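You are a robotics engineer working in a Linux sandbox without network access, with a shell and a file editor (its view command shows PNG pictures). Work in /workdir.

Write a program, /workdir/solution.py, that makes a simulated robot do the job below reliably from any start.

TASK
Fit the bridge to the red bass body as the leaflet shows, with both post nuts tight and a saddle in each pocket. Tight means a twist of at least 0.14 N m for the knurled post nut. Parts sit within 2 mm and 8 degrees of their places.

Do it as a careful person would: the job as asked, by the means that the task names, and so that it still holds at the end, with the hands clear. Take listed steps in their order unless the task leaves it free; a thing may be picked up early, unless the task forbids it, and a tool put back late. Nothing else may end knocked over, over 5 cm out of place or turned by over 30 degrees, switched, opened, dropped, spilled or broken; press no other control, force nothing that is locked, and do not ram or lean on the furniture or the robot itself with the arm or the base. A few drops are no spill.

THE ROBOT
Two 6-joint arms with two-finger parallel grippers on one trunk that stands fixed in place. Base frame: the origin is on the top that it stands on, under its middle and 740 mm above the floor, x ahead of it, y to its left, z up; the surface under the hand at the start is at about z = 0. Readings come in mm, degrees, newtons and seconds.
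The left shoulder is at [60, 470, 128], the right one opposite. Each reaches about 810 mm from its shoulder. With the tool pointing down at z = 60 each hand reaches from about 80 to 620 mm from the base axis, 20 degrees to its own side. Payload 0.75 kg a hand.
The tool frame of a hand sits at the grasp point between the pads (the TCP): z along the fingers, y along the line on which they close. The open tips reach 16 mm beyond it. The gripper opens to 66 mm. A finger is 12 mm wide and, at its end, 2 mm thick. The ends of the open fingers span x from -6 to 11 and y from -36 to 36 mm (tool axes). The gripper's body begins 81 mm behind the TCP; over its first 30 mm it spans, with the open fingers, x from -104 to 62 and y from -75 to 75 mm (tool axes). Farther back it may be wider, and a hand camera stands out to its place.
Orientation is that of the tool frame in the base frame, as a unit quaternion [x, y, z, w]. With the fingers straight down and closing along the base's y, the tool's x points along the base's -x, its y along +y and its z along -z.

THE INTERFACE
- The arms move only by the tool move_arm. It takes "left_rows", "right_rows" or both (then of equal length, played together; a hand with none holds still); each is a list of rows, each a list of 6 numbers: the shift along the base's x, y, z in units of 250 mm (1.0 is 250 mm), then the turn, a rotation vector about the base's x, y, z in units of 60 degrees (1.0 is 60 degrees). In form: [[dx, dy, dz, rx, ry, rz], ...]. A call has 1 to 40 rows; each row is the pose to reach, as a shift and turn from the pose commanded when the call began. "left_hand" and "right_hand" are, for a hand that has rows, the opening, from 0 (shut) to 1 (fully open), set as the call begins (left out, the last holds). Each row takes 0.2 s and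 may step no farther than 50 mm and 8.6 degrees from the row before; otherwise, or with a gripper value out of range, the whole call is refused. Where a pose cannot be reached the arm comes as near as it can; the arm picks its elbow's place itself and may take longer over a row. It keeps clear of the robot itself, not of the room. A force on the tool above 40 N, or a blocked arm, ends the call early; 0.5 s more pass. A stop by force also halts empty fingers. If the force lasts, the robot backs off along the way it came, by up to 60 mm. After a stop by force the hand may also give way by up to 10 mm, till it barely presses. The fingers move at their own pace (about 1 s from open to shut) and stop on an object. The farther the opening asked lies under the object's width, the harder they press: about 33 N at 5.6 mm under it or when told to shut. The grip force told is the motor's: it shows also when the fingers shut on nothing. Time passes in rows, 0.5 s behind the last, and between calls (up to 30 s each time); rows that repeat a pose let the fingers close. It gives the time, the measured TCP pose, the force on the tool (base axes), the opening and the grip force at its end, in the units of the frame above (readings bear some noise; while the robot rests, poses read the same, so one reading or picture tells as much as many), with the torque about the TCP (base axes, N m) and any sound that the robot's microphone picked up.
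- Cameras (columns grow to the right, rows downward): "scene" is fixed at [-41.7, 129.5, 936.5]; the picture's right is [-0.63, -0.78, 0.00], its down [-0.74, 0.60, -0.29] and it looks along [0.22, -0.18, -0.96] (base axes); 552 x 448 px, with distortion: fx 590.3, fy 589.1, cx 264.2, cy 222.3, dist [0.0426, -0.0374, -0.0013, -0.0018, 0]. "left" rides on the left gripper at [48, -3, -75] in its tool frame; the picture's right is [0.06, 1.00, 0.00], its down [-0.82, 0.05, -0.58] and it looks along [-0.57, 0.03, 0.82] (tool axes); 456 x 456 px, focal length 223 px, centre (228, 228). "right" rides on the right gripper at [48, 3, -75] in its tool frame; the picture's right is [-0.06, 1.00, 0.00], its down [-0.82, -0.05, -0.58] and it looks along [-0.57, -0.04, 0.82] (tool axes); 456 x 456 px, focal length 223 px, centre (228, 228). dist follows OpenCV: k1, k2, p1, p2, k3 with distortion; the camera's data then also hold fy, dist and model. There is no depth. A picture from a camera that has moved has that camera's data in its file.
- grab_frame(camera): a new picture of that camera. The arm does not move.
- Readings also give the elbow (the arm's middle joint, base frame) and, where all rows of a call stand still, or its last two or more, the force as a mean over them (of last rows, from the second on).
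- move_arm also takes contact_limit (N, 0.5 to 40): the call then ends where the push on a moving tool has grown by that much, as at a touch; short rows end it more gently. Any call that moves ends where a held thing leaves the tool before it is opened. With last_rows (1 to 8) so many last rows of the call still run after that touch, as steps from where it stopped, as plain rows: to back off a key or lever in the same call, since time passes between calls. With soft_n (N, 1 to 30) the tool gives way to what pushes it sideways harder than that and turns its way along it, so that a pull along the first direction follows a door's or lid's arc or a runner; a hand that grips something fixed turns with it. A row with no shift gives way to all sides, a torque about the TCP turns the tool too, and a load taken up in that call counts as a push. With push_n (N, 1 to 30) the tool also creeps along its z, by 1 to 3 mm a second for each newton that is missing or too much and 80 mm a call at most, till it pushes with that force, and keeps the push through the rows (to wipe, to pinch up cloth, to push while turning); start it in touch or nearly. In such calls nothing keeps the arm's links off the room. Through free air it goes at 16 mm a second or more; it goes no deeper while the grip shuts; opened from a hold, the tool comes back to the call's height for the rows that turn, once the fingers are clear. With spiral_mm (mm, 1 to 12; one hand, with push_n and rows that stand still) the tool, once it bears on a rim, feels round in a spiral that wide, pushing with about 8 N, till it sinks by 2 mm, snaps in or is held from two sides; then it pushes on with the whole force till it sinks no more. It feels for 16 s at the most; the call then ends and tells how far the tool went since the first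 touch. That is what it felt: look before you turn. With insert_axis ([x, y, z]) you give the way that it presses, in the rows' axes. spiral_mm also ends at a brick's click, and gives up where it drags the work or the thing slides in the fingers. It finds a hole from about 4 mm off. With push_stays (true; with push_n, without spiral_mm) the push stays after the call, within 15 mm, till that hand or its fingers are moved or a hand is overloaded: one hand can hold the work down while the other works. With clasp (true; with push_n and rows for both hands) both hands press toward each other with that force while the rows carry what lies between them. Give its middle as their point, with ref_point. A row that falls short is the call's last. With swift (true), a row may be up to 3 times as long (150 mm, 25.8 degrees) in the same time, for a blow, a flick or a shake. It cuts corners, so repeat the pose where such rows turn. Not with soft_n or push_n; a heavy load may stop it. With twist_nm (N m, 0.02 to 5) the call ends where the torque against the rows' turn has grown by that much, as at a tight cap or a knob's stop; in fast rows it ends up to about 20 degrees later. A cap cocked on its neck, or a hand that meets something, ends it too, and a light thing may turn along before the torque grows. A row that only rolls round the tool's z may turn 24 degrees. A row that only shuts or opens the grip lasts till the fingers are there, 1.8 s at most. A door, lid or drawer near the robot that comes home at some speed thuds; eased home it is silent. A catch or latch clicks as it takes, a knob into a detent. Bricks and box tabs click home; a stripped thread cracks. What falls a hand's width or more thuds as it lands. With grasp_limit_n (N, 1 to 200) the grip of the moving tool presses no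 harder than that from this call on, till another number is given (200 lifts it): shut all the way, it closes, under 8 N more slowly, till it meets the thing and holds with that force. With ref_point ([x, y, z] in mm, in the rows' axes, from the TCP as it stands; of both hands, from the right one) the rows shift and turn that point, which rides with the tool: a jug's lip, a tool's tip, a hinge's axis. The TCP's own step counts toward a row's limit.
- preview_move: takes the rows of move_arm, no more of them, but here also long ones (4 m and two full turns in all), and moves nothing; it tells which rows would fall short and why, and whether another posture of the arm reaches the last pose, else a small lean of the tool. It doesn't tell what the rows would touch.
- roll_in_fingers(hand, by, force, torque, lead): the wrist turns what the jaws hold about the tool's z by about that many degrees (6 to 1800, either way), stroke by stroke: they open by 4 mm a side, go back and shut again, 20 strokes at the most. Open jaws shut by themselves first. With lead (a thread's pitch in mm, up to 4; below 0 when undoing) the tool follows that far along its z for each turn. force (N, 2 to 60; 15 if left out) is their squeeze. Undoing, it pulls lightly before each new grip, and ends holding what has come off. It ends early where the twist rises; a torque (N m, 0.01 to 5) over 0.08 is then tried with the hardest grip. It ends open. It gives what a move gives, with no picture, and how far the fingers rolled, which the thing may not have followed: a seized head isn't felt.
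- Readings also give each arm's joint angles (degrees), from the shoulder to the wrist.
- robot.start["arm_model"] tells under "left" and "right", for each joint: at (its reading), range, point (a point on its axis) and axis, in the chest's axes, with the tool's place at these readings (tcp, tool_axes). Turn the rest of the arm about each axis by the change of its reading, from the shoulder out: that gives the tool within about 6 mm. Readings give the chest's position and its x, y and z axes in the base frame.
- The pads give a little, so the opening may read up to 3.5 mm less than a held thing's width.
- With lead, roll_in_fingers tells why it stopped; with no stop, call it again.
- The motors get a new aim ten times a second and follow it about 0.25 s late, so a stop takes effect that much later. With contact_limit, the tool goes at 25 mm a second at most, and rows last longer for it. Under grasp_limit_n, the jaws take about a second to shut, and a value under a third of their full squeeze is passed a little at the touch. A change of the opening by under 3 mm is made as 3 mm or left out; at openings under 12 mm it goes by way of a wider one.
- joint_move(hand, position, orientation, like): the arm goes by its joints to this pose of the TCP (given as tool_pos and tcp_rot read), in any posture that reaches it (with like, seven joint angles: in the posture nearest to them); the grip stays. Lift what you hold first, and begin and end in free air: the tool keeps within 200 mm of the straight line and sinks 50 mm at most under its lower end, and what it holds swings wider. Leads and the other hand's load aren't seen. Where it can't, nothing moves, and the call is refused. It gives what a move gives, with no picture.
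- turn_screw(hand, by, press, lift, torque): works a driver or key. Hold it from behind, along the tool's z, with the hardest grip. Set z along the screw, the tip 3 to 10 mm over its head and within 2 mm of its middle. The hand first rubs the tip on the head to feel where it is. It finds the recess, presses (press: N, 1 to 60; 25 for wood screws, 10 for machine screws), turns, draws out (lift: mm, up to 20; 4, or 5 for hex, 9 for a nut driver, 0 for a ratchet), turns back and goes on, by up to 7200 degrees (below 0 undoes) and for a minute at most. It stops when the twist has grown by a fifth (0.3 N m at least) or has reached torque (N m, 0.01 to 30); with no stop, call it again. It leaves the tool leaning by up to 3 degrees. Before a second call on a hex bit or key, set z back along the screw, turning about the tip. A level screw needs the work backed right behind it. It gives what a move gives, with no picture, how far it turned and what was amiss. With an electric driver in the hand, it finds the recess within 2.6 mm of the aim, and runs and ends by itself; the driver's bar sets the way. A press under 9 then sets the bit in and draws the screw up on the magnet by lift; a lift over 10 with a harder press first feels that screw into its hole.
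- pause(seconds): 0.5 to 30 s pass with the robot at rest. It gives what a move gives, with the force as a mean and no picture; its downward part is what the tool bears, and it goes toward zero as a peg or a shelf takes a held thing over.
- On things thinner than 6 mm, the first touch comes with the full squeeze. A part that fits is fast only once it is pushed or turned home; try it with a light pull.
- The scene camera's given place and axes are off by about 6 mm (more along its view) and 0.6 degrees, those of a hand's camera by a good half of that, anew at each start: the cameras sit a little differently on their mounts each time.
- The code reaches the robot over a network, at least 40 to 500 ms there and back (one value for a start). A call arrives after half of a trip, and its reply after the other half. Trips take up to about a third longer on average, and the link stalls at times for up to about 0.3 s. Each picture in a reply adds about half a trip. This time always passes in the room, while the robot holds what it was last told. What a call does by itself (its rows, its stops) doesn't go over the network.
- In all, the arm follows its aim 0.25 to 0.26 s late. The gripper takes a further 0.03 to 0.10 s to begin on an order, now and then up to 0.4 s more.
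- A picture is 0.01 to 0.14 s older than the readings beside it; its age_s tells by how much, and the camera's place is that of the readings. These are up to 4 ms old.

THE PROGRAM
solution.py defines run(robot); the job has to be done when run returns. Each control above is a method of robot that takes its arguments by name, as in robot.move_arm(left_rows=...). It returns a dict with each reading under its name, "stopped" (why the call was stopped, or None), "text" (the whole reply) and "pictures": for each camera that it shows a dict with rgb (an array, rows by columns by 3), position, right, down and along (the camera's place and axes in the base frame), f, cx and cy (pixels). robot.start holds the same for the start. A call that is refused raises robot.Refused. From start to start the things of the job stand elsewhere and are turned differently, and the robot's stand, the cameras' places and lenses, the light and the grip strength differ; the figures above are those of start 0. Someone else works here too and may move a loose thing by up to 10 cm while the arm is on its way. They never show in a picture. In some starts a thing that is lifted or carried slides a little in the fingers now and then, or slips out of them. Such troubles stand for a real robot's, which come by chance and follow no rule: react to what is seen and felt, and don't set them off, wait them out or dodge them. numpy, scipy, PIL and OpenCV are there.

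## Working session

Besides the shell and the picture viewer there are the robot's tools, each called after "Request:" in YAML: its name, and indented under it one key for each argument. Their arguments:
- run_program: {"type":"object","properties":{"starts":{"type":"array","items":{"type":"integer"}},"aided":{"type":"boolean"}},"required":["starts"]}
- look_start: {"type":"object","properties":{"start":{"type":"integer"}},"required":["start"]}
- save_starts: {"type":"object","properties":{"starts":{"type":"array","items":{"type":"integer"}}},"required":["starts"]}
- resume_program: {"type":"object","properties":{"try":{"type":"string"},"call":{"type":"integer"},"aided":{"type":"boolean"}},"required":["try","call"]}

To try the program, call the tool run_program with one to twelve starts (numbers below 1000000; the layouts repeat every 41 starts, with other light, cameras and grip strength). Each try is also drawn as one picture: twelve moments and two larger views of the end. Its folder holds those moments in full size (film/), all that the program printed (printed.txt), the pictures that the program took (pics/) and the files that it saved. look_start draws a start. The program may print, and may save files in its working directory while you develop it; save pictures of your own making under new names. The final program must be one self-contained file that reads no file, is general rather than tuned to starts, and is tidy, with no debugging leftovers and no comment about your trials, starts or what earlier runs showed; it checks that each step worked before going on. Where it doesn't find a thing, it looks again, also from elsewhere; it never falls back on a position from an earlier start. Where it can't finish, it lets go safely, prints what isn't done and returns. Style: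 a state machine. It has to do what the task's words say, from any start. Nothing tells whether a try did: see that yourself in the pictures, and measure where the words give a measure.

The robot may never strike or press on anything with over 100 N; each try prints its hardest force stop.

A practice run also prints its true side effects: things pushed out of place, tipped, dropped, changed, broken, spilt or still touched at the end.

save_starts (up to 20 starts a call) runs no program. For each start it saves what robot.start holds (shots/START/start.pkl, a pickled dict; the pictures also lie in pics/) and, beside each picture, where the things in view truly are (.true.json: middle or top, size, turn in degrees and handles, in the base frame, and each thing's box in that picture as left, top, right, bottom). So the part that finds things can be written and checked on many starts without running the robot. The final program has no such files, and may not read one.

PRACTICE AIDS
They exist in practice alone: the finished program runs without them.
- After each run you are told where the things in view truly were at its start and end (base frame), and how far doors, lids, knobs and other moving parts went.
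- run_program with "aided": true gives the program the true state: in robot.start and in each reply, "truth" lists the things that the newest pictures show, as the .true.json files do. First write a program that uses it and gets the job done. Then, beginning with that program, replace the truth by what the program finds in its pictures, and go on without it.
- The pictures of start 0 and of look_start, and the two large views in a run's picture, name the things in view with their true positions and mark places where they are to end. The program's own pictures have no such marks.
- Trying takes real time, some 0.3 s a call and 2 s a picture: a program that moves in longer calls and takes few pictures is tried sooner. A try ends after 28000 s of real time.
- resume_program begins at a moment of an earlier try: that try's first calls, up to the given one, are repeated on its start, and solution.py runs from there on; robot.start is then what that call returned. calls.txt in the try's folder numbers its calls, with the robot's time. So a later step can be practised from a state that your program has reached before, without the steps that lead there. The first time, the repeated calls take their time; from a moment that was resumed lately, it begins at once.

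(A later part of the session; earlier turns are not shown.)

```bash
cd /workdir && ls && wc -l src/*.py && cat build.sh && cat dev/run.py && cat dev/ed.py && cat src/1_geometry.py
```

```text
__pycache__
build.sh
dev
pics
runs
shots
solution.py
src
start0
tmp
   89 src/1_geometry.py
  457 src/2_vision.py
  214 src/3_arm.py
  151 src/4_world.py
  378 src/5_cell.py
  442 src/6_job.py
    6 src/9_run.py
   94 src/debug.py
 1831 total
#!/bin/bash
# build.sh [tail-file]: development build;  build.sh final: the clean program
cd /workdir
if [ "$1" = final ]; then cat src/[1-9]_*.py | grep -v '#dbg$' > solution.py
else cat src/[1-8]_*.py src/debug.py > tmp/lib.py; cat tmp/lib.py ${1:-src/9_run.py} > solution.py; fi
python3 -m py_compile solution.py
def run(robot):
    import traceback, contextlib, io
    robot = DBG.begin(robot); out = open('trace.txt', 'w', 1)
    with contextlib.redirect_stdout(out):
        try:
            if RESUME:
                job = DBG.resume(*RESUME, robot); job.survey_, first = job.survey, getattr(job, job.next)
                def once():
                    del job.survey
                    return first()
                job.survey = once
            else: job = Job(robot)
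            job.run()
        except Exception: traceback.print_exc(file=out)
        DBG.end()
    L = open('trace.txt').read().split('\n')
    print('\n'.join([l[:110] for l in L if l.startswith(('Setback', 'Not done'))][:12] + L[-2:]), 'CRASH' * any('Traceback' in l for l in L))
RESUME = None
def edit(path,*pairs):
    s=open(path).read()
    for a,b in pairs:
        assert s.count(a)==1,(path,a,s.count(a))
        s=s.replace(a,b)
    open(path,'w').write(s)
def cut(path,a,b,new):
    s=open(path).read(); i=s.index(a); j=s.index(b,i) if b else len(s)
    open(path,'w').write(s[:i]+new+s[j:])
G,V,A,W,C,J=['/workdir/src/'+n for n in ('1_geometry.py','2_vision.py','3_arm.py','4_world.py','5_cell.py','6_job.py')]
"""Fits the bridge to the bass body: the bar onto the posts, both nuts tight, four saddles in.

Lengths are in mm and angles in degrees.  A pose is a 4 x 4 matrix; a twist is a shift followed
by a rotation vector, both in the base's axes.  The arms' readings are some degrees off, so each
arm is calibrated from its own pictures, and every grasp and fit is steered by the hand's camera.
"""
from collections import Counter, namedtuple
from itertools import islice, product

import cv2
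import numpy as np
from scipy import ndimage
from scipy.spatial.transform import Rotation


class Setback(Exception):
    """A step did not work; the state machine decides how to go on."""


# ------------------------------------------------------------------ poses

def pose(position=(0, 0, 0), axes=np.eye(3)):
    T = np.eye(4)
    T[:3, :3], T[:3, 3] = axes, position
    return T


def rotation(vector):
    return cv2.Rodrigues(np.radians(np.asarray(vector, float)))[0]


def turn(x=0., y=0., z=0.):
    return pose(axes=rotation([x, y, z]))


def shift(x=0., y=0., z=0.):
    return pose([x, y, z])


def lying(x, y, yaw):
    """The pose of a thing that stands on the table."""
    return shift(x, y) @ turn(z=yaw)


def flattened(T):
    return lying(*T[:2, 3], yaw_of(T))


def inverse(T):
    return pose(-T[:3, :3].T @ T[:3, 3], T[:3, :3].T)


def moved(T, twist):
    return pose(T[:3, 3] + twist[:3], rotation(twist[3:]) @ T[:3, :3])


def between(A, B):
    """The twist that takes pose B to pose A."""
    spin = Rotation.from_matrix(A[:3, :3] @ B[:3, :3].T).as_rotvec(degrees=True)
    return np.r_[A[:3, 3] - B[:3, 3], spin]


def placed(T, points):
    return np.asarray(points) @ T[:3, :3].T + T[:3, 3]


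def yaw_of(T):
    return np.degrees(np.arctan2(T[1, 0], T[0, 0]))


def tilt_of(T):
    return np.degrees(np.arccos(np.clip(T[2, 2], -1, 1)))


def wrapped(angle, period=360):
    return (angle + period / 2) % period - period / 2


def norm(v):
    return np.linalg.norm(v, axis=-1)


def nearest_rotation(columns):
    u, _, v = np.linalg.svd(np.array(columns, float).T)
    return u @ v


DOWN = turn(y=180)
```

```bash
cd /workdir && cat src/2_vision.py
```

```text
# ------------------------------------------------------------------ pictures

class View:
    """A hand camera's picture, white-balanced by the table, with the fingers masked out."""

    def __init__(self, picture, arm):
        self.arm, self.joints, self.opening = arm, arm.joints, arm.opening
        self.focal = picture['f']
        self.centre = np.array([picture['cx'], picture['cy']]) - 0.5
        self.rgb = picture['rgb']  #dbg
        image = cv2.GaussianBlur(picture['rgb'].astype(np.float32), (0, 0), 0.7)
        tint = self.tints(image)
        green = (tint.max(axis=2) < -0.06) & (tint.mean(axis=2) < -0.13) & (image[..., 1] > 40)
        if green.mean() > 0.08:
            red, blue = np.exp(np.array(TABLE_TINT) - np.median(tint[green], axis=0))
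            arm.balance = np.array([red, 1, blue], np.float32)
        self.image = image * arm.balance
        self.refresh()

    @staticmethod
    def tints(image):
        """Log ratios of red and of blue to green."""
        return np.log((image[..., ::2] + 4) / (image[..., 1:2] + 4))

    def refresh(self):
        """Takes over the arm's newest calibration."""
        self.tool = self.arm.true_pose(self.joints)
        self.pose = self.tool @ self.arm.mount
        hidden = np.zeros(self.image.shape[:2], np.uint8)
        for side in (1, -1):
            back, tip, front, heel, far = self.project(placed(self.tool, finger_corners(side, self.opening)))
            outline = [back + 6 * (far - back), back, tip, front, front + 6 * (heel - front)]
            cv2.fillPoly(hidden, [np.round(outline).astype(np.int32)], 1)
        self.hidden = cv2.dilate(hidden, np.ones((5, 5), np.uint8)) > 0

    def cover(self, points):
        """Masks out a convex solid with these corners."""
        outline = cv2.convexHull(np.round(self.project(points)).astype(np.int32))
        covered = cv2.fillConvexPoly(np.zeros(self.hidden.shape, np.uint8), outline, 1)
        self.hidden |= cv2.dilate(covered, np.ones((5, 5), np.uint8)) > 0

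    def project(self, points):
        local = placed(inverse(self.pose), points)
        return local[..., :2] / np.maximum(local[..., 2:], 1e-3) * self.focal + self.centre

    def on_level(self, pixels, height):
        flat = (np.asarray(pixels, float) - self.centre) / self.focal
        rays = np.concatenate([flat, np.ones_like(flat[..., :1])], axis=-1) @ self.pose[:3, :3].T
        return self.pose[:3, 3] + rays * (height - self.pose[2, 3]) / np.minimum(rays[..., 2:], -1e-3)

    def sample(self, pixels, image=None):
        pixels = pixels.astype(np.float32)
        return cv2.remap(self.image if image is None else image, pixels[..., 0], pixels[..., 1],
                         cv2.INTER_CUBIC, borderMode=cv2.BORDER_REPLICATE)

    def lookup(self, mask, pixels, border=3):
        """The mask at these pixels; False beyond the picture."""
        size = np.array(mask.shape[::-1])
        index = np.round(np.clip(pixels, -1, size)).astype(int)
        inside = ((index >= border) & (index < size - border)).all(axis=-1)
        index = np.clip(index, 0, size - 1)
        return inside & mask[index[..., 1], index[..., 0]]

    def shows(self, pixels):
        return self.lookup(~self.hidden, pixels)

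    def colours(self):
        """Masks of the table, of brass, of the red body and of what is black, grey or white."""
        red, blue = np.moveaxis(self.tints(cv2.GaussianBlur(self.image, (0, 0), 0.6)), 2, 0)
        table = (red + blue < -0.24) & (red < -0.05) & (blue > -0.5)
        brass = (blue < -0.5) & (red < 0.6)
        grey = ~table & (np.abs(red) < 0.3) & (np.abs(blue) < 0.33)
        return Colours(*(mask & ~self.hidden for mask in (table, brass, red > 0.6, grey)))


Colours = namedtuple('Colours', 'table brass red grey')
TABLE_TINT = (-0.2, -0.22)

# ------------------------------------------------------------------ edge models
# An edge point is a row: place, tangent, outward direction, and the colour weights whose sum
# falls on the way out (all zero: any change of colour).

ANY = np.zeros(3)
LIGHT = np.array([0.3, 0.55, 0.15])


def segment(a, b, outward, colour, step=1.5, margin=0.1):
    a, b = np.asarray(a, float), np.asarray(b, float)
    count = max(1, int(round(norm(b - a) / step)))
    share = margin + (1 - 2 * margin) * (np.arange(count) + 0.5) / count
    rest = np.r_[(b - a) / norm(b - a), outward, colour]
    return np.c_[a + share[:, None] * (b - a), np.tile(rest, (count, 1))]


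def circle(centre, radius, colour, count=16):
    angle = (np.arange(count) + 0.5) * 2 * np.pi / count
    out = np.c_[np.cos(angle), np.sin(angle), np.zeros(count)]
    return np.c_[np.asarray(centre) + radius * out, np.cross([0, 0, 1], out), out, np.tile(colour, (count, 1))]


def facing(edges, eye):
    return edges[((eye - edges[:, :3]) * edges[:, 6:9]).sum(axis=1) > 0]


def finger_corners(side, opening):
    """Corners of a finger's outline in the tool frame: three at the tip, two farther back."""
    corners = np.array([[8.54, 1.72, TIP], [8.3, 0, TIP], [-1.4, 0, TIP], [-17.9, 4.64, -30], [15.8, 17.4, -20]])
    corners[:, 1] = side * (corners[:, 1] + opening / 2)
    return corners


def finger_edges(opening):
    edges = []
    for side in (1, -1):
        back, tip, front, heel, far = finger_corners(side, opening)
        edges += [segment(tip, front, [0, -side, 0], -LIGHT, 1.2, 0.15),
                  segment(front, heel, [0, -side, 0], -LIGHT, 2), segment(back, far, [1, 0, 0], -LIGHT, 1.7)]
    return np.vstack(edges)


TIP = 15.9                                  # the fingers' ends along the tool's z
STRINGS = (np.arange(4) - 1.5) * 19
# The body's frame: on the table under the middle between the posts, x from post to post,
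# y away from the neck.
FERRULES = np.array([[x, 41.7, 40.9] for x in STRINGS])
POLES = np.array([[x, y, 48.4] for y in (-75.4, -160.4) for x in STRINGS])
POSTS = (50, -50)
BODY_TOP, WHEEL_TOP, POST_TOP = 40., 47., 65.
BAR_TOP, POCKET_DEPTH = 10., 4.
POCKETS = np.c_[STRINGS, -STRINGS * 2 / 19]
NUT_RADIUS, NUT_TOP = 8.8, 9.
SADDLE_END = 7.1
SADDLE_PROFILE = np.array([[6.15, 0], [6.15, 12.6], [1.05, 15.15], [-1.05, 15.15], [-6.15, 12.6], [-6.15, 0]])

BODY_EDGES = np.vstack([circle(c, 2.05, -LIGHT, 12) for c in FERRULES] + [circle(c, 3.95, LIGHT) for c in POLES])


def bar_outline(height=BAR_TOP):
    edges = []
    for side in (1, -1):
        edges += [segment([-54, 14 * side, height], [54, 14 * side, height], [0, side, 0], LIGHT, 2.5, 0),
                  segment([63 * side, -5, height], [63 * side, 5, height], [side, 0, 0], LIGHT, 2, 0)]
        for across in (1, -1):
            arc = circle([54 * side, 5 * across, height], 9, LIGHT, 20)
            edges.append(arc[(arc[:, 6] * side > 0) & (arc[:, 7] * across > 0)])
    return np.vstack(edges)


def pocket_rim(x, y):
    middle, half = np.array([x, y, BAR_TOP]), np.array([7.4, 6.4, 0])
    return np.vstack([segment(middle + half * (out - along), middle + half * (out + along), out, -LIGHT, 2.2, 0.12)
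                      for out in np.array([[1, 0, 0], [-1, 0, 0], [0, 1, 0], [0, -1, 0]])
                      for along in [np.cross([0, 0, 1], out)]])


BAR_EDGES = np.vstack([bar_outline()] + [circle([x, 0, BAR_TOP], 3.2, -LIGHT, 14) for x in POSTS]
                      + [pocket_rim(*pocket) for pocket in POCKETS])


def nut_edges(eye):
    side = np.cross([0, 0, 1], eye) / (norm(eye[:2]) + 1e-9)
    edges = [segment(NUT_RADIUS * out, NUT_RADIUS * out + [0, 0, NUT_TOP], out, ANY, 2) for out in (side, -side)]
    for z, seen in ((0, eye[2] < -15), (NUT_TOP, eye[2] > NUT_TOP + 15)):
        rim = circle([0, 0, z], NUT_RADIUS, ANY, 36)
        edges += [rim, circle([0, 0, z], 3.35, ANY, 14)] if seen else [facing(rim, eye)]
    return np.vstack(edges)


def saddle_edges(eye):
    """The edges of the saddle, a prism with a ridge along its x, that the eye can see."""
    edges, following = [], np.roll(SADDLE_PROFILE, -1, axis=0)
    seen = ((eye[1:] - SADDLE_PROFILE) * (following - SADDLE_PROFILE)[:, ::-1] * [1, -1]).sum(axis=1) > 0
    for i, (a, b) in enumerate(zip(SADDLE_PROFILE, following)):
        edges += [segment([end, *a], [end, *b], [end, 0, 0], ANY, 1, 0.12) for end in (SADDLE_END, -SADDLE_END)
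                  if seen[i] or eye[0] / end > 1]
        if seen[i] != seen[i - 1] or (i not in (2, 3) and seen[i]):
            edges.append(segment([SADDLE_END, *a], [-SADDLE_END, *a], [0, 0, 1], ANY, 1.2, 0.08))
    return np.vstack(edges)


EDGES = {'body': lambda eye: BODY_EDGES, 'bar': lambda eye: BAR_EDGES, 'nut': nut_edges, 'saddle': saddle_edges}
CORNERS = {'bar': np.array([[x, y, z] for x in (63, -63) for y in (14, -14) for z in (0, BAR_TOP)]),
           'nut': np.vstack([circle([0, 0, z], NUT_RADIUS, ANY)[:, :3] for z in (0, NUT_TOP)]),
           'saddle': np.array([[x, y, z] for x in (SADDLE_END, -SADDLE_END) for y, z in SADDLE_PROFILE])}
MIDDLE = {'bar': shift(z=5), 'nut': shift(z=4.5), 'saddle': shift(z=7)}
# the ways in which a part can lie on a flat surface, upright first, with the turns about z that differ
RESTS = {'bar': [(turn(), [0])], 'nut': [(turn(), [0]), (turn(x=90), range(0, 180, 15))],
         'saddle': [(turn(), range(0, 180, 15))] + [(rest, range(0, 360, 15))
                                                    for rest in (turn(x=90), turn(y=90), turn(x=153.4))]}


def middle_of(kind, X):
    return (X @ MIDDLE[kind])[:3, 3]


def resting(kind, attitude, x=0., y=0., level=0.):
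    """The pose of a part with this attitude that has its middle over (x, y) and its lowest corner on the level."""
    X = attitude @ inverse(MIDDLE[kind])
    return shift(x, y, level - placed(X, CORNERS[kind])[:, 2].min()) @ X


# ------------------------------------------------------------------ fitting a model to a picture

Fit = namedtuple('Fit', 'pose covariance matched share')


def edge_normals(view, X, edges):
    """The edge points of a model at the pose X, their pixels, and their outward normals in the picture."""
    points = placed(X, edges[:, :3])
    pixels = view.project(points)
    along = view.project(points + 0.2 * edges[:, 3:6] @ X[:3, :3].T) - pixels
    outward = view.project(points + 0.02 * edges[:, 6:9] @ X[:3, :3].T) - pixels
    normal = np.c_[along[:, 1], -along[:, 0]] / (norm(along)[:, None] + 1e-9)
    return points, pixels, normal * np.where((normal * outward).sum(axis=1) < 0, -1, 1)[:, None]


def find_edges(view, X, edges, reach):
    """For each edge point: where its edge lies in the picture, the normal, the strength, and if it shows."""
    _, pixels, normal = edge_normals(view, X, edges)
    steps = np.arange(-reach - 1, reach + 1.01, 0.5)
    profile = view.sample(pixels[:, None] + steps[:, None] * normal[:, None])
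    fall, colour = profile[:, :-2] - profile[:, 2:], edges[:, None, 9:]
    fall = np.where(colour.any(axis=2), (fall * colour).sum(axis=2), norm(fall) / 1.7)
    before, here, after, steps = fall[:, :-2], fall[:, 1:-1], fall[:, 2:], steps[2:-2]
    peaks = np.where((here >= before) & (here > after), here, 0)
    best = np.arange(len(edges)), np.argmax(peaks * np.exp(-0.5 * (steps / reach) ** 2), axis=1)
    bend = np.minimum(before[best] - 2 * here[best] + after[best], -1e-6)
    offset = steps[best[1]] + np.clip(0.25 * (before[best] - after[best]) / bend, -0.5, 0.5)
    found = pixels + offset[:, None] * normal
    shown = view.shows(pixels)
    return found, normal, peaks[best] * (shown & view.shows(found)), shown


def pixel_slopes(view, X, points, normal):
    """How far points move along their normals in the picture for a twist of the pose X."""
    local = placed(inverse(view.pose), points)
    depth = np.maximum(local[:, 2:], 1)
    slope = np.c_[normal, -(normal * local[:, :2]).sum(axis=1, keepdims=True) / depth] * view.focal / depth
    slope = slope @ view.pose[:3, :3].T
    return np.c_[slope, np.radians(np.cross(points - X[:3, 3], slope))]


def fit_edges(view, model, expected, spread, start=None, reaches=(4, 3, 2, 1.5, 1.5), frame=np.eye(4)):
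    """Robustly fits a model's edges.  `spread` is the doubt in the expected pose, along and about the frame's axes."""
    axes = np.kron(np.eye(2), frame[:3, :3])
    X, prior = expected if start is None else start, axes / np.square(spread) @ axes.T
    for reach in reaches:
        edges = model(placed(inverse(X), view.pose[:3, 3]))
        found, normal, strength, shown = find_edges(view, X, edges, reach)
        trust = np.clip((strength - 2) / 6, 0, 1)
        for stage in (1, 2, 3):
            points = placed(X, edges[:, :3])
            miss = ((found - view.project(points)) * normal).sum(axis=1)
            slopes = pixel_slopes(view, X, points, normal)
            weight = 4 * trust / (1 + (miss / max(0.45, 0.45 * reach / stage)) ** 2) ** 2
            normal_matrix = slopes.T @ (slopes * weight[:, None]) + prior
            X = moved(X, np.linalg.solve(normal_matrix, slopes.T @ (weight * miss) - prior @ between(X, expected)))
    good = (trust > 0.2) & (np.abs(miss) < 0.7)
    fit = Fit(X, np.linalg.inv(normal_matrix), int(good.sum()), good.sum() / max(shown.sum(), 1))
    DBG.fit(view, fit, points, good, shown)  #dbg
    return fit


def quality(fit):
    return fit.matched * fit.share


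def slide_edges(view, model, X, reach=7):
    """Slides a model about in the picture.  Returns how well it meets edges at best, and its pose there."""
    edges = model(placed(inverse(X), view.pose[:3, 3]))
    points, pixels, normal = edge_normals(view, X, edges)
    shifts = np.mgrid[-reach:reach + 1, -reach:reach + 1].reshape(2, -1).T
    pixels = pixels + shifts[:, None]
    fall = norm(view.sample(pixels - normal / 2) - view.sample(pixels + normal / 2))
    scores, middle = (fall / (fall + 14)).mean(axis=1), points.mean(axis=0)
    return scores.max(), shift(*view.on_level(view.project(middle) + shifts[scores.argmax()], middle[2]) - middle) @ X


def search_edges(view, kind, guesses, spread):
    """The best fit of a part near any of these rough poses."""
    slid = sorted((slide_edges(view, EDGES[kind], X) for X in guesses), key=lambda entry: -entry[0])
    return max((fit_edges(view, EDGES[kind], X, spread, reaches=(2.5, 2, 1.5, 1.5)) for _, X in slid[:4]), key=quality)


def groove_contrast(view, X):
    """How much more the colour changes across the middle of a saddle's roof, at the string's groove, than beside it."""
    x = np.arange(-5.5, 5.6, 0.5)
    lines = [np.c_[x, np.tile([y, 15.6 - abs(y) / 2], (len(x), 1))] for y in (-2.5, -1.5, -0.5, 0.5, 1.5, 2.5)]
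    change = norm(np.diff(view.sample(view.project(placed(X, lines))), axis=1)).mean(axis=0)
    off_middle = np.abs(x[1:] + x[:-1]) / 2
    return change[off_middle < 1.5].mean() / (change[off_middle > 3].max() + 1)


def credit(view, kind, fit):
    """How well the picture bears a fit out: the share of its edges that show, less if a saddle lacks its groove."""
    eye = placed(inverse(fit.pose), view.pose[:3, 3])
    smooth = kind == 'saddle' and eye[2] > 0.6 * norm(eye) and groove_contrast(view, fit.pose) < 1
    return fit.share * min(1, fit.matched / 20) - 0.5 * smooth


# ------------------------------------------------------------------ finding things in a picture

def ring_kernel(radius):
    middle = int(radius + 1)
    kernel = np.zeros((2 * middle + 1, 2 * middle + 1), np.uint8)
    angle = np.arange(12) * np.pi / 6
    kernel[tuple(np.round(middle + radius * np.array([np.sin(angle), np.cos(angle)])).astype(int))] = 1
    return kernel


def find_marks(view):
    """Pixels of light spots on dark (the pickups' poles) and of dark spots in light rings (the ferrules)."""
    green, brightest = np.log(np.maximum(view.image[..., 1], 0) + 12), view.image.max(axis=2)
    poles = ferrules = np.zeros_like(green)
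    for radius in (3, 4.2, 6, 8.5, 12, 17):
        around = np.log(cv2.dilate(brightest, ring_kernel(radius)) + 12)
        poles = np.maximum(poles, cv2.GaussianBlur(green, (0, 0), radius / 5) - around)
        around = cv2.erode(green, ring_kernel(0.55 * radius))
        ferrules = np.maximum(ferrules, around - cv2.GaussianBlur(green, (0, 0), radius / 10))
    return [cv2.connectedComponentsWithStats(((score > least) & ~view.hidden).astype(np.uint8))[3][1:]
            for score, least in ((poles, 0.35), (ferrules, 0.2))]


def rows_of_marks(view, pixels, height):
    """Poses of rows of marks that are spaced like the strings (one inner mark may be missing)."""
    spots = view.on_level(pixels, height)[:, :2]
    for i, j in zip(*np.nonzero(np.abs(norm(spots[:, None] - spots) - 57) < 11)):
        inner = spots[i] + np.array([[1 / 3], [2 / 3]]) * (spots[j] - spots[i])
        if norm(spots[:, None] - inner).min() < 1.5:
            along = spots[j] - spots[i]
            yield lying(*(spots[i] + spots[j]) / 2, np.degrees(np.arctan2(along[1], along[0])))


def find_body(view, spread, expected):
    """The body's pose from its poles and ferrules, wherever it lies in the picture; or None.

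    The poles alone don't tell which way round it lies, so they only serve near the expected pose.
    """
    poles, ferrules = find_marks(view)
    on_red = cv2.blur(view.colours().red.astype(np.float32), (101, 101)) > 0.05
    poles, ferrules = poles[view.lookup(on_red, poles)], ferrules[view.lookup(on_red, ferrules)]
    if len(poles) < 3:
        return None
    marks, found = np.vstack([POLES, FERRULES]), np.vstack([poles, ferrules])
    unlike = 1e3 * ((np.arange(len(marks)) < len(POLES))[:, None] != (np.arange(len(found)) < len(poles)))
    prior, best, best_score = np.diag(1 / np.square(spread, dtype=float)), None, 6.5
    for guess in [row @ shift(y=-y) for row in rows_of_marks(view, poles, POLES[0, 2]) for y in POLES[::4, 1]]:
        X = guess
        for tolerance in (2, 14, 8, 4, 2):
            points = placed(X, marks)
            pixels = view.project(points)
            gaps = norm(pixels[:, None] - found) + unlike
            near = gaps.min(axis=1) < 1 + tolerance * view.focal / norm(points - view.pose[:3, 3])
            miss = (found[gaps.argmin(axis=1)] - pixels)[near].T.ravel()
            slopes = np.vstack([pixel_slopes(view, X, points[near], np.tile(n, (near.sum(), 1))) for n in np.eye(2)])
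            X = moved(X, np.linalg.solve(slopes.T @ slopes + prior, slopes.T @ miss - prior @ between(X, guess)))
        twist = between(X, guess)
        score = near.sum() - 0.1 * twist @ prior @ twist
        familiar = expected is not None and norm((X - expected)[:2, 3]) < 60 and X[:3, 0] @ expected[:3, 0] > 0.9
        if score > best_score and near[:4].any() and (near[8:].sum() > 1 or familiar):
            best, best_score = X, score
    return best


def find_parts(view):
    """Kind and rough pose of the loose parts on the table, and the mask of the table with these parts."""
    colours, parts = view.colours(), []
    clear = colours.table.copy()
    for mask, kinds in ((colours.brass, ('saddle',)), (colours.grey, ('nut', 'bar'))):
        mask = cv2.morphologyEx(mask.astype(np.uint8), cv2.MORPH_OPEN if len(kinds) > 1 else cv2.MORPH_CLOSE,
                                np.ones((3, 3), np.uint8))
        for contour in cv2.findContours(mask, cv2.RETR_EXTERNAL, cv2.CHAIN_APPROX_NONE)[0]:
            if len(contour) < 10:
                continue
            blob = cv2.drawContours(np.zeros_like(mask), [contour], 0, 1, -1)
            rim = cv2.dilate(blob, np.ones((9, 9), np.uint8)) > cv2.dilate(blob, np.ones((5, 5), np.uint8))
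            middle = view.on_level(np.argwhere(blob).mean(axis=0)[::-1], 7)
            ray = middle - view.pose[:3, 3]
            steep = -ray[2] / norm(ray)
            apart = colours.table[rim].mean() > (0.45 if steep > 0.85 or len(contour) > 150 else 0.7)
            if steep < 0.5 or norm(ray) > 560 or not apart or not view.shows(contour[:, 0]).all():
                continue
            outline = view.on_level(contour[:, 0], 7)[:, :2].astype(np.float32)
            size = np.sqrt(cv2.contourArea(outline) * steep) + norm(ray) / view.focal
            centre, sides, angle = cv2.minAreaRect(outline)
            long, short = max(sides), min(sides)
            darker = np.median(view.image[blob > 0, 1]) < 0.9 * np.median(view.image[rim, 1])
            if 'saddle' in kinds and 10 < size < 21 and long * steep < 30:
                parts.append(('saddle', lying(*middle[:2], 0)))
            elif 'nut' in kinds and 11.5 < size < 21 and long * steep < 26 and darker:
                parts.append(('nut', lying(*middle[:2], 0)))
            elif 'bar' in kinds and 108 < long < 146 and 20 < short < 44 and not darker:
                rough = lying(*centre, angle + 90 * (sides[1] > sides[0]))
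                fit = fit_edges(view, EDGES['bar'], rough, [8, 8, 4, 1, 1, 5], reaches=(5, 4, 3, 2, 1.5))
                if fit.share < 0.55:
                    continue
                parts.append(('bar', lying(*view.on_level(view.project(placed(fit.pose, [0, 0, 7])), 7)[:2],
                                           yaw_of(fit.pose))))
            else:
                continue
            clear |= cv2.dilate(blob, np.ones((7, 7), np.uint8)) > 0
    return parts, clear


def likely_spots(view, kind, spots):
    """Rough poses, among these spots, at which a patch has the part's colour and shape on any background."""
    colours, bright = view.colours(), view.image.max(axis=2)
    dark = bright < 0.6 * cv2.blur(bright, (61, 61))
    mask = {'bar': colours.grey & ~dark, 'nut': dark & ~colours.red & ~view.hidden, 'saddle': colours.brass}[kind]
    if kind == 'bar':
        inner, outer = (np.array([[x, y, 0] for x in range(-56, 57, 16) for y in (-half, half)]) for half in (10, 22))
        outer, yaws = np.r_[outer, [[x, y, 0] for x in (-72, 72) for y in (-8, 0, 8)]], range(0, 180, 5)
    else:
        inner, outer, yaws = circle([0, 0, 0], 5, ANY, 8)[:, :3], circle([0, 0, 0], 15, ANY, 12)[:, :3], [0]

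    def covered(points, yaw):
        return view.lookup(mask, view.project(spots[:, None] + placed(turn(z=yaw), points))).mean(axis=1)

    scores = np.array([covered(inner, yaw) - covered(outer, yaw) for yaw in yaws])
    for _ in range(6):
        yaw, spot = np.unravel_index(scores.argmax(), scores.shape)
        if scores[yaw, spot] < 0.4:
            return
        yield shift(*spots[spot]) @ turn(z=yaws[yaw])
        scores[:, norm(spots - spots[spot]) < 9] = 0


def fallen_fits(view, kind, spot, levels):
    """Fits of a part whose middle shows at this spot: lying each way up on each of these levels, and leaning."""
    pixel, fits = view.project(spot[:3, 3]), []
    for level in levels:
        x, y, _ = view.on_level(pixel, level + MIDDLE[kind][2, 3] + 1)
        flat = [search_edges(view, kind, [resting(kind, turn(z=yaw_of(spot) + yaw) @ rest, x, y, level) for yaw in yaws],
                             [4, 4, 1.5, 0.5, 0.5, 15]) for rest, yaws in RESTS[kind]]
        fits += flat
        if level > 0:
            guesses = [shift(*view.on_level(pixel, level + rise)) @ turn(z=yaw_of(flat[0].pose)) @ turn(x, y)
                       @ inverse(MIDDLE[kind]) for rise, x, y in product((7, 13), (0, 20, -20), (0, 8, -8, 20, -20))]
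            fits.append(search_edges(view, kind, guesses, [4, 4, 4, 10, 10, 10]))
    return fits


def fit_in_all(views, kind, X):
    """Refines a part's pose in several pictures.  Returns how well they bear it out, and the pose."""
    flat = lies_flat(kind, X)
    for spread in ([3, 3, 1.5, 0.5, 0.5, 8] if flat else [3, 3, 3, 8, 8, 8],) * 2 + ([1.2, 1.2, 1, 0.5, 0.5, 1.5],):
        fits = [search_edges(view, kind, [X], spread) for view in views]
        twists = np.array([between(fit.pose, X) for fit in fits])
        weights = np.linalg.inv([fit.covariance + 0.4 * np.eye(6) for fit in fits])
        X = moved(X, np.linalg.solve(weights.sum(axis=0), np.einsum('nij,nj->i', weights, twists)))
    strays = 0.08 * np.maximum(0, norm(twists[:, :3]) - 1.5) + 0.06 * (not flat)
    return np.mean([credit(view, kind, fit) for view, fit in zip(views, fits)] - strays), X


def lies_flat(kind, X):
    return any(abs(tilt_of(X) - tilt_of(rest)) < 3 for rest, _ in RESTS[kind])
```

```bash
cd /workdir && cat src/3_arm.py src/4_world.py
```

```text
# ------------------------------------------------------------------ the arms

ROW_UNITS = np.array([250] * 3 + [60] * 3)
FULL_OPENING = 66.
STICTION = np.array([0.2, 0.8, 0.4, 0.4, 0.45, 0.4])       # how far each joint's aim may be off before it moves
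FINGERTIPS = shift(z=TIP)


class Arm:
    """One arm with its hand camera.

    `joints` are the angles as read, `aim` those at which it would rest without friction.  `errors`
    holds the joints' offsets, the shoulder's shift and a twist of the camera about the fingertips.
    """

    def __init__(self, robot, side):
        self.robot, self.side = robot, side
        model, picture = robot.start['arm_model'][side], robot.start['pictures'][side]
        used = [i for i, (low, high) in enumerate(model['range']) if high > low]
        chest = np.array(robot.start['chest position'])
        self.home, self.limits = np.array(model['at'])[used], np.array(model['range'])[used]
        self.pivots, self.axes = np.array(model['point'])[used] + chest, np.array(model['axis'])[used]
        self.axes /= norm(self.axes)[:, None]
        self.home_pose = pose(chest + model['tcp'], nearest_rotation(model['tool_axes']))
        self.shoulder = self.pivots[1]
        self.span = norm(np.diff(self.pivots[[1, 2, 4]], axis=0)).sum()
        self.wrist = placed(inverse(self.home_pose), self.pivots[4])
        self.clockwise = np.sign(self.axes[5] @ self.home_pose[:3, 2])
        self.errors, self.balance = np.zeros(15), np.ones(3, np.float32)
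        self.joints = self.home
        self.take(robot.start)
        self.aim, self.trim = self.joints, np.zeros(6)
        self.commanded = self.command(self.aim)
        camera = pose(picture['position'], nearest_rotation([picture[key] for key in ('right', 'down', 'along')]))
        self.first_mount = inverse(self.chain(self.joints)[0]) @ camera

    # kinematics

    def chain(self, q):
        """The tool's pose and each joint's axis and pivot at the angles q."""
        R, t, axes, pivots = np.eye(3), np.zeros(3), [], []
        for axis, pivot, angle in zip(self.axes, self.pivots, q - self.home):
            axes.append(R @ axis)
            pivots.append(R @ pivot + t)
            R = R @ rotation(axis * angle)
            t = pivots[-1] - R @ pivot
        return pose(t, R) @ self.home_pose, np.array(axes), np.array(pivots)

    @staticmethod
    def twists(axes, pivots, point):
        """The twist at a point for one degree about each axis, as columns."""
        return np.vstack([np.radians(np.cross(axes, point - pivots)).T, axes.T])

    def converge(self, T, q):
        for _ in range(40):
            reached, axes, pivots = self.chain(q)
            miss = between(T, reached)
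            if np.abs(miss).max() < 1e-3:
                break
            J = self.twists(axes, pivots, reached[:3, 3])
            step = np.linalg.solve(J.T @ J + 1e-4 * np.eye(6), J.T @ miss)
            q = q + step * min(1, 15 / np.abs(step[:5]).max())
        return q, np.abs(miss).max() < 0.01

    def true_pose(self, q):
        return shift(*self.errors[6:9]) @ self.chain(q + self.errors[:6])[0]

    @property
    def tool(self):
        return self.true_pose(self.joints)

    @property
    def mount(self):
        return moved(FINGERTIPS, self.errors[9:]) @ inverse(FINGERTIPS) @ self.first_mount

    def stretch(self, T):
        """How far short of a straight arm the tool's pose T is."""
        return self.span - norm(placed(T, self.wrist) - self.errors[6:9] - self.shoulder)

    def in_reach(self, T):
        """T, leant about the fingertips as far as it takes to reach it."""
        axis = np.cross(T[:3, 3] - self.shoulder, [0, 0, 1])
        for lean in np.arange(0, 12, 0.25):
            leant = moved(T @ FINGERTIPS, np.r_[0, 0, 0, lean * axis / norm(axis)]) @ inverse(FINGERTIPS)
            if self.stretch(leant) > 9:
                break
        return leant

    def solve(self, T, near=None):
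        """The joint angles that truly put the tool at T, or None."""
        if not 4 < self.stretch(T) < 400:
            return None
        seed = (self.home if near is None else near).copy()
        if near is None:
            was, now = (p[:2] - self.shoulder[:2] for p in (self.pivots[4], placed(T, self.wrist)))
            seed[0] += self.axes[0, 2] * np.degrees(np.arctan2(was[0] * now[1] - was[1] * now[0], was @ now))
        q, reached = self.converge(shift(*-self.errors[6:9]) @ T, seed + self.errors[:6])
        q = q - self.errors[:6]
        if near is None:
            q = wrapped(q)
        within = (q > self.limits[:, 0] + 2).all() and (q < self.limits[:, 1] - 2).all()
        return q if reached and within and abs(q[3]) < 75 and q[4] > 15 else None

    def sag(self, q):
        """How far the joints give under the arm's weight."""
        T, axes, pivots = self.chain(q)
        elbow, wrist, tool = (np.cross(axes, point - pivots)[:, 2] / -1000 for point in (pivots[2], pivots[4], T[:3, 3]))
        return np.array([0, 2.5 * elbow[1] - 0.8 * wrist[1] + 2.1 * tool[1], 3 * wrist[2] - 1.5 * tool[2],
                         3.5 * tool[3], 3.5 * tool[4], 0])

    def command(self, q):
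        """The pose to command so that the arm rests at the angles q."""
        return self.chain(q - self.sag(q) + self.trim)[0]

    # talking to the robot

    def take(self, reply):
        self.reply = reply
        axes = Rotation.from_quat(reply[self.side + '_tcp_rot']).as_matrix()
        seed = np.delete(reply[self.side + '_joint angles'], 2)
        self.joints = self.converge(pose(reply[self.side + '_tool_pos'], axes), seed)[0]
        self.opening = reply[self.side + '_width']
        return reply

    def look(self):
        picture = self.robot.grab_frame(camera=self.side)['pictures'][self.side]
        DBG.look(self)  #dbg
        return View(picture, self)

    def play(self, aims, opening=None, **options):
        """Moves through these aims.  Returns why the robot stopped early, or None."""
        if opening is not None:
            options[self.side + '_hand'] = opening / FULL_OPENING
        for first in range(0, len(aims), 40):
            batch = aims[first:first + 40]
            rows = [(between(self.command(q), self.commanded) / ROW_UNITS).tolist() for q in batch]
            reply = self.take(self.robot.move_arm(**{self.side + '_rows': rows}, **options))
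            self.aim = self.joints if reply['stopped'] else batch[-1]
            self.commanded = self.command(self.aim)
            if reply['stopped']:
                return reply['stopped']
        return None

    def follow(self, aims, **options):
        stopped = self.play(aims, **options)
        if stopped:
            raise Setback(f'the {self.side} arm: {stopped}')

    # motions

    def sweep(self, start, goal, pace=1.):
        """Aims on the straight way in joint space."""
        fine = start + np.linspace(0, 1, 9)[:, None] * (goal - start)
        poses = [self.chain(q)[0] for q in fine]
        steps = np.array([between(A, B) for A, B in zip(poses[1:], poses)])
        count = int(np.ceil(8 * max(norm(steps[:, :3]).max() / 30, norm(steps[:, 3:]).max() / 7, 1e-3) / pace))
        return list(start + np.linspace(0, 1, count + 1)[1:, None] * (goal - start))

    def line(self, T, step=6.):
        """Aims on the straight way of the tool to T."""
        start, q, aims = self.true_pose(self.aim), self.aim, []
        way = between(T, start)
        count = int(np.ceil(max(norm(way[:3]) / step, norm(way[3:]) / 4, 1e-3)))
        for share in np.linspace(0, 1, count + 1)[1:]:
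            q = self.solve(moved(start, share * way), q)
            if q is None:
                raise Setback('a pose is out of reach')
            aims.append(q)
        return aims

    def settle(self, aims, rows=26, lead=True, trust=1., **options):
        """Follows the aims and ends with a fading shake, so that friction leaves no joint behind."""
        swing = norm((self.chain(aims[-1] + STICTION)[0] - self.chain(aims[-1] - STICTION)[0])[:3, 3])
        size = np.r_[np.full(len(aims), 1.2 if lead else 0), np.linspace(min(1.8, 48 / swing), 0, rows)]
        aims = list(aims) + [aims[-1]] * rows
        self.follow([q + STICTION * s * (-1) ** i for i, (q, s) in enumerate(zip(aims, size))], **options)
        DBG.landing(self)  #dbg
        learnt = trust * (self.joints - self.aim)
        self.aim, self.trim = self.aim + learnt, self.trim - learnt

    def glide(self, T, **options):
        self.settle(self.line(T), **options)

    def miss(self, T):
        """The twist from the tool to T, in the tool's axes."""
        return between(inverse(self.tool) @ T, np.eye(4))

    def land(self, T, tolerance, tries=8):
        """Glides to T until the readings put the tool there.  The tolerance grows with each try."""
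        for attempt in range(tries):
            self.glide(T, trust=0.4)
            DBG.note('  land', self.miss(T))  #dbg
            if (np.abs(self.miss(T)) < (1 + 0.12 * attempt) * np.array(tolerance)).all():
                break

    @property
    def rolled(self):
        return self.clockwise * self.aim[5]

    def roll(self, angle, step=20., **options):
        """Turns the last joint to this angle, counted clockwise."""
        goal = np.r_[self.aim[:5], self.clockwise * angle]
        count = int(np.ceil(abs(angle - self.rolled) / step + 1e-6))
        return self.play(list(np.linspace(self.aim, goal, count + 1)[1:]) + [goal] * 2, **options)

    def nudge(self):
        """Rolls the wrist on by a small step.  Returns the twist that it then exerts, its own friction included."""
        self.roll(self.rolled + 3, 1.5)
        return -self.chain(self.joints)[0][:3, 2] @ self.reply[self.side + '_wrist_torque']

    def set_fingers(self, opening, **options):
        self.play([self.aim] * 5, opening, **options)


# ------------------------------------------------------------------ what is known of the table

class Thing:
    """The body or a loose part.

    A `doubtful` part may have toppled; `tried` are the tool's poses in which taking it came to nothing.
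    """

    def __init__(self, kind, X, doubtful=False):
        self.kind, self.pose, self.doubtful, self.tried = kind, X, doubtful, []

    @property
    def middle(self):
        return middle_of(self.kind, self.pose)


Sighting = namedtuple('Sighting', 'arm joints thing local root')
ARM_DOUBT = np.array([2, 1, 1, 5, 2, 4] + [2, 2, 2] + [0.15, 0.15, 0.4, 0.25, 0.25, 0.25])
SIGHTING_DOUBT = np.array([0.3, 0.3, 0.3, 0.12, 0.12, 0.12])
PLANAR = [0, 1, 5]                          # the parts of a twist that leave a thing flat on the table


class Calibration:
    """Finds both arms' errors, and the things' poses, that explain all sightings best."""

    def __init__(self, arms):
        self.arms, self.sightings = arms, []

    def add(self, view, thing, X, root):
        self.sightings.append(Sighting(view.arm, view.joints, thing, inverse(view.pose) @ X, root))

    def add_pose(self, view, thing, fit):
        far = max(1, norm(fit.pose[:3, 3] - view.pose[:3, 3]) / 200)
        covariance = fit.covariance + np.diag((far * SIGHTING_DOUBT) ** 2)
        self.add(view, thing, fit.pose, np.linalg.inv(np.linalg.cholesky(covariance)))

    def add_bearing(self, view, thing, X, doubt):
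        across = np.linalg.svd((placed(X, [0, 0, 7]) - view.pose[:3, 3])[None])[2][1:]
        self.add(view, thing, X, np.c_[across / doubt, np.zeros((2, 3))])

    def solve(self):
        things = list(dict.fromkeys(sighting.thing for sighting in self.sightings))
        for rounds_left in range(4, -1, -1):
            stiffness = np.r_[np.tile(ARM_DOUBT ** -2, 2), np.full(3 * len(things), 1e-4)]
            matrix = np.diag(stiffness)
            pull = -stiffness * np.r_[self.arms[0].errors, self.arms[1].errors, np.zeros(3 * len(things))]
            for sighting in self.sightings:
                miss, slopes = self.linearise(sighting)
                index = np.r_[15 * self.arms.index(sighting.arm) + np.arange(15),
                              30 + 3 * things.index(sighting.thing) + np.arange(3)]
                weight = 1 / (1 + miss @ miss / (16 * 6 ** rounds_left))
                matrix[np.ix_(index, index)] += weight * slopes.T @ slopes
                pull[index] -= weight * slopes.T @ miss
            step = np.linalg.solve(matrix, pull)
            for arm, change in zip(self.arms, step[:30].reshape(2, 15)):
                arm.errors = arm.errors + change
            for thing, (x, y, yaw) in zip(things, step[30:].reshape(-1, 3)):
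                thing.pose = moved(thing.pose, np.array([x, y, 0, 0, 0, yaw]))

    @staticmethod
    def linearise(sighting):
        arm = sighting.arm
        tool, axes, pivots = arm.chain(sighting.joints + arm.errors[:6])
        seen = tool @ arm.mount @ sighting.local
        slopes = np.c_[arm.twists(axes, pivots, seen[:3, 3]), np.eye(6)[:, :3],
                       np.vstack([tool[:3, :3], np.zeros((3, 3))]),
                       arm.twists(tool[:3, :3].T, (tool @ FINGERTIPS)[:3, 3], seen[:3, 3]), -np.eye(6)[:, PLANAR]]
        miss = between(shift(*arm.errors[6:9]) @ seen, sighting.thing.pose)
        return sighting.root @ miss, sighting.root @ slopes


def hand_hull(opening):
    """Spheres (x, y, z, radius in the tool frame) that stand for the fingers, the gripper and the wrist."""
    back = np.array([0, 10, 22, 36, 50, 65, 80.])
    fingers = [[x, side * (opening / 2 + y), TIP - b, 0] for b in back for side in (1, -1)
               for x in (-1.4 - 0.36 * b, 3.5, 8.5 + 0.2 * b) for y in (0.1 * b, 1.7 + 0.44 * b)]
    gripper = [[x, y, z, 0] for x in np.linspace(-104, 62, 6) for y in np.linspace(-75, 75, 5) for z in (-81, -111)]
    return np.array(fingers + gripper + [[55, 0, -85, 25], [0, 0, -150, 50], [0, 0, -200, 50]])


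def part_hull(kind):
    if kind == 'bar':
        return np.array([[x, y, 4, 7] for x in np.linspace(-56, 56, 11) for y in (-7, 7)])
    return np.array([[0, 0, 7, 10.]])


class Terrain:
    """Distances to all that stands on the table, from where the pictures show bare table."""

    CELL = 4.
    CORNER = np.array([-100., -480., 0.])
    CELLS = np.stack(np.mgrid[:200, :240, :1], axis=-1)[:, :, 0] * CELL + CORNER

    def __init__(self):
        self.bare, self.built = np.zeros(self.CELLS.shape[:2], bool), False
        self.height = self.distance = None

    def add(self, view, clear):
        near = norm(self.CELLS - view.pose[:3, 3]) < 2.1 * view.pose[2, 3]
        self.bare |= view.lookup(clear, view.project(self.CELLS)) & near

    def build(self, body, slots):
        cells = self.CELLS
        taken = ndimage.maximum_filter(ndimage.minimum_filter(~self.bare, 3), 3)
        x, y, _ = np.moveaxis(placed(inverse(body), cells), 2, 0)
        on_body = (np.abs(x) < 156) & (y > -355) & (y < 94)
        tall = ~ndimage.binary_opening(self.bare, np.ones((3, 3))) & ~on_body
        tall = ndimage.maximum_filter(ndimage.minimum_filter(tall, 27), 27)
        tall |= np.maximum.accumulate(tall & (cells[..., 0] > body[0, 3] + 120), axis=0)
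        run = np.cumsum(tall, axis=0)
        run -= np.maximum.accumulate(np.where(tall, 0, run), axis=0)
        height = self.height = np.where(taken, np.where(on_body, BODY_TOP, 28.), 0)
        height[tall] = np.minimum(265, 10 + 2.05 * self.CELL * run[tall])       # a leaflet leans back
        height[norm(cells) < 50] = 40
        height[norm(cells) < 28] = 400                                          # the robot's own mast
        blocks = [(0, row, 47, 20, POLES[0, 2]) for row in POLES[::4, 1]]
        blocks += [block for post in POSTS for block in ((post, 0, 9, 9, WHEEL_TOP), (post, 0, 4, 4, POST_TOP))]
        blocks += [(*slot.pose[:2, 3], *CORNERS[slot.kind].max(axis=0) + [0, 0, slot.pose[2, 3]])
                   for slot in slots if slot.filled]
        for middle_x, middle_y, half_x, half_y, top in blocks:
            inside = (np.abs(x - middle_x) < half_x) & (np.abs(y - middle_y) < half_y)
            height[inside] = np.maximum(height[inside], top)
        solid = np.arange(72) * self.CELL + 1 < height[..., None]
        distance = ndimage.distance_transform_edt(~solid) - ndimage.distance_transform_edt(solid)
        self.distance, self.built = (self.CELL * (distance - 0.5 * np.sign(distance))).astype(np.float32), True

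    def around(self, point, radius):
        """The points of the surface within this distance of a point, seen from above."""
        near = norm((self.CELLS - point)[..., :2]) < radius
        return np.c_[self.CELLS[near][:, :2], self.height[near]]

    def clearance(self, spheres, parts=()):
        """The least gap between these spheres and the terrain or the parts."""
        index = (spheres[:, :3] - self.CORNER) / self.CELL
        gap = (ndimage.map_coordinates(self.distance, index.T, order=1, mode='nearest') - spheres[:, 3]).min()
        low = spheres[spheres[:, 2] < 100]
        for part in parts if len(low) else ():
            other = carried(part.pose, part_hull(part.kind))
            gap = min(gap, (norm(low[:, None, :3] - other[:, :3]) - low[:, 3:] - other[:, 3]).min())
        return gap


def carried(T, spheres):
    return np.c_[placed(T, spheres[:, :3]), spheres[:, 3]]


def crowding(gap, wanted=9.):
    """The cost of coming this near to something."""
    return max(0, wanted - gap) + 5 * max(0, 2 - gap)
```

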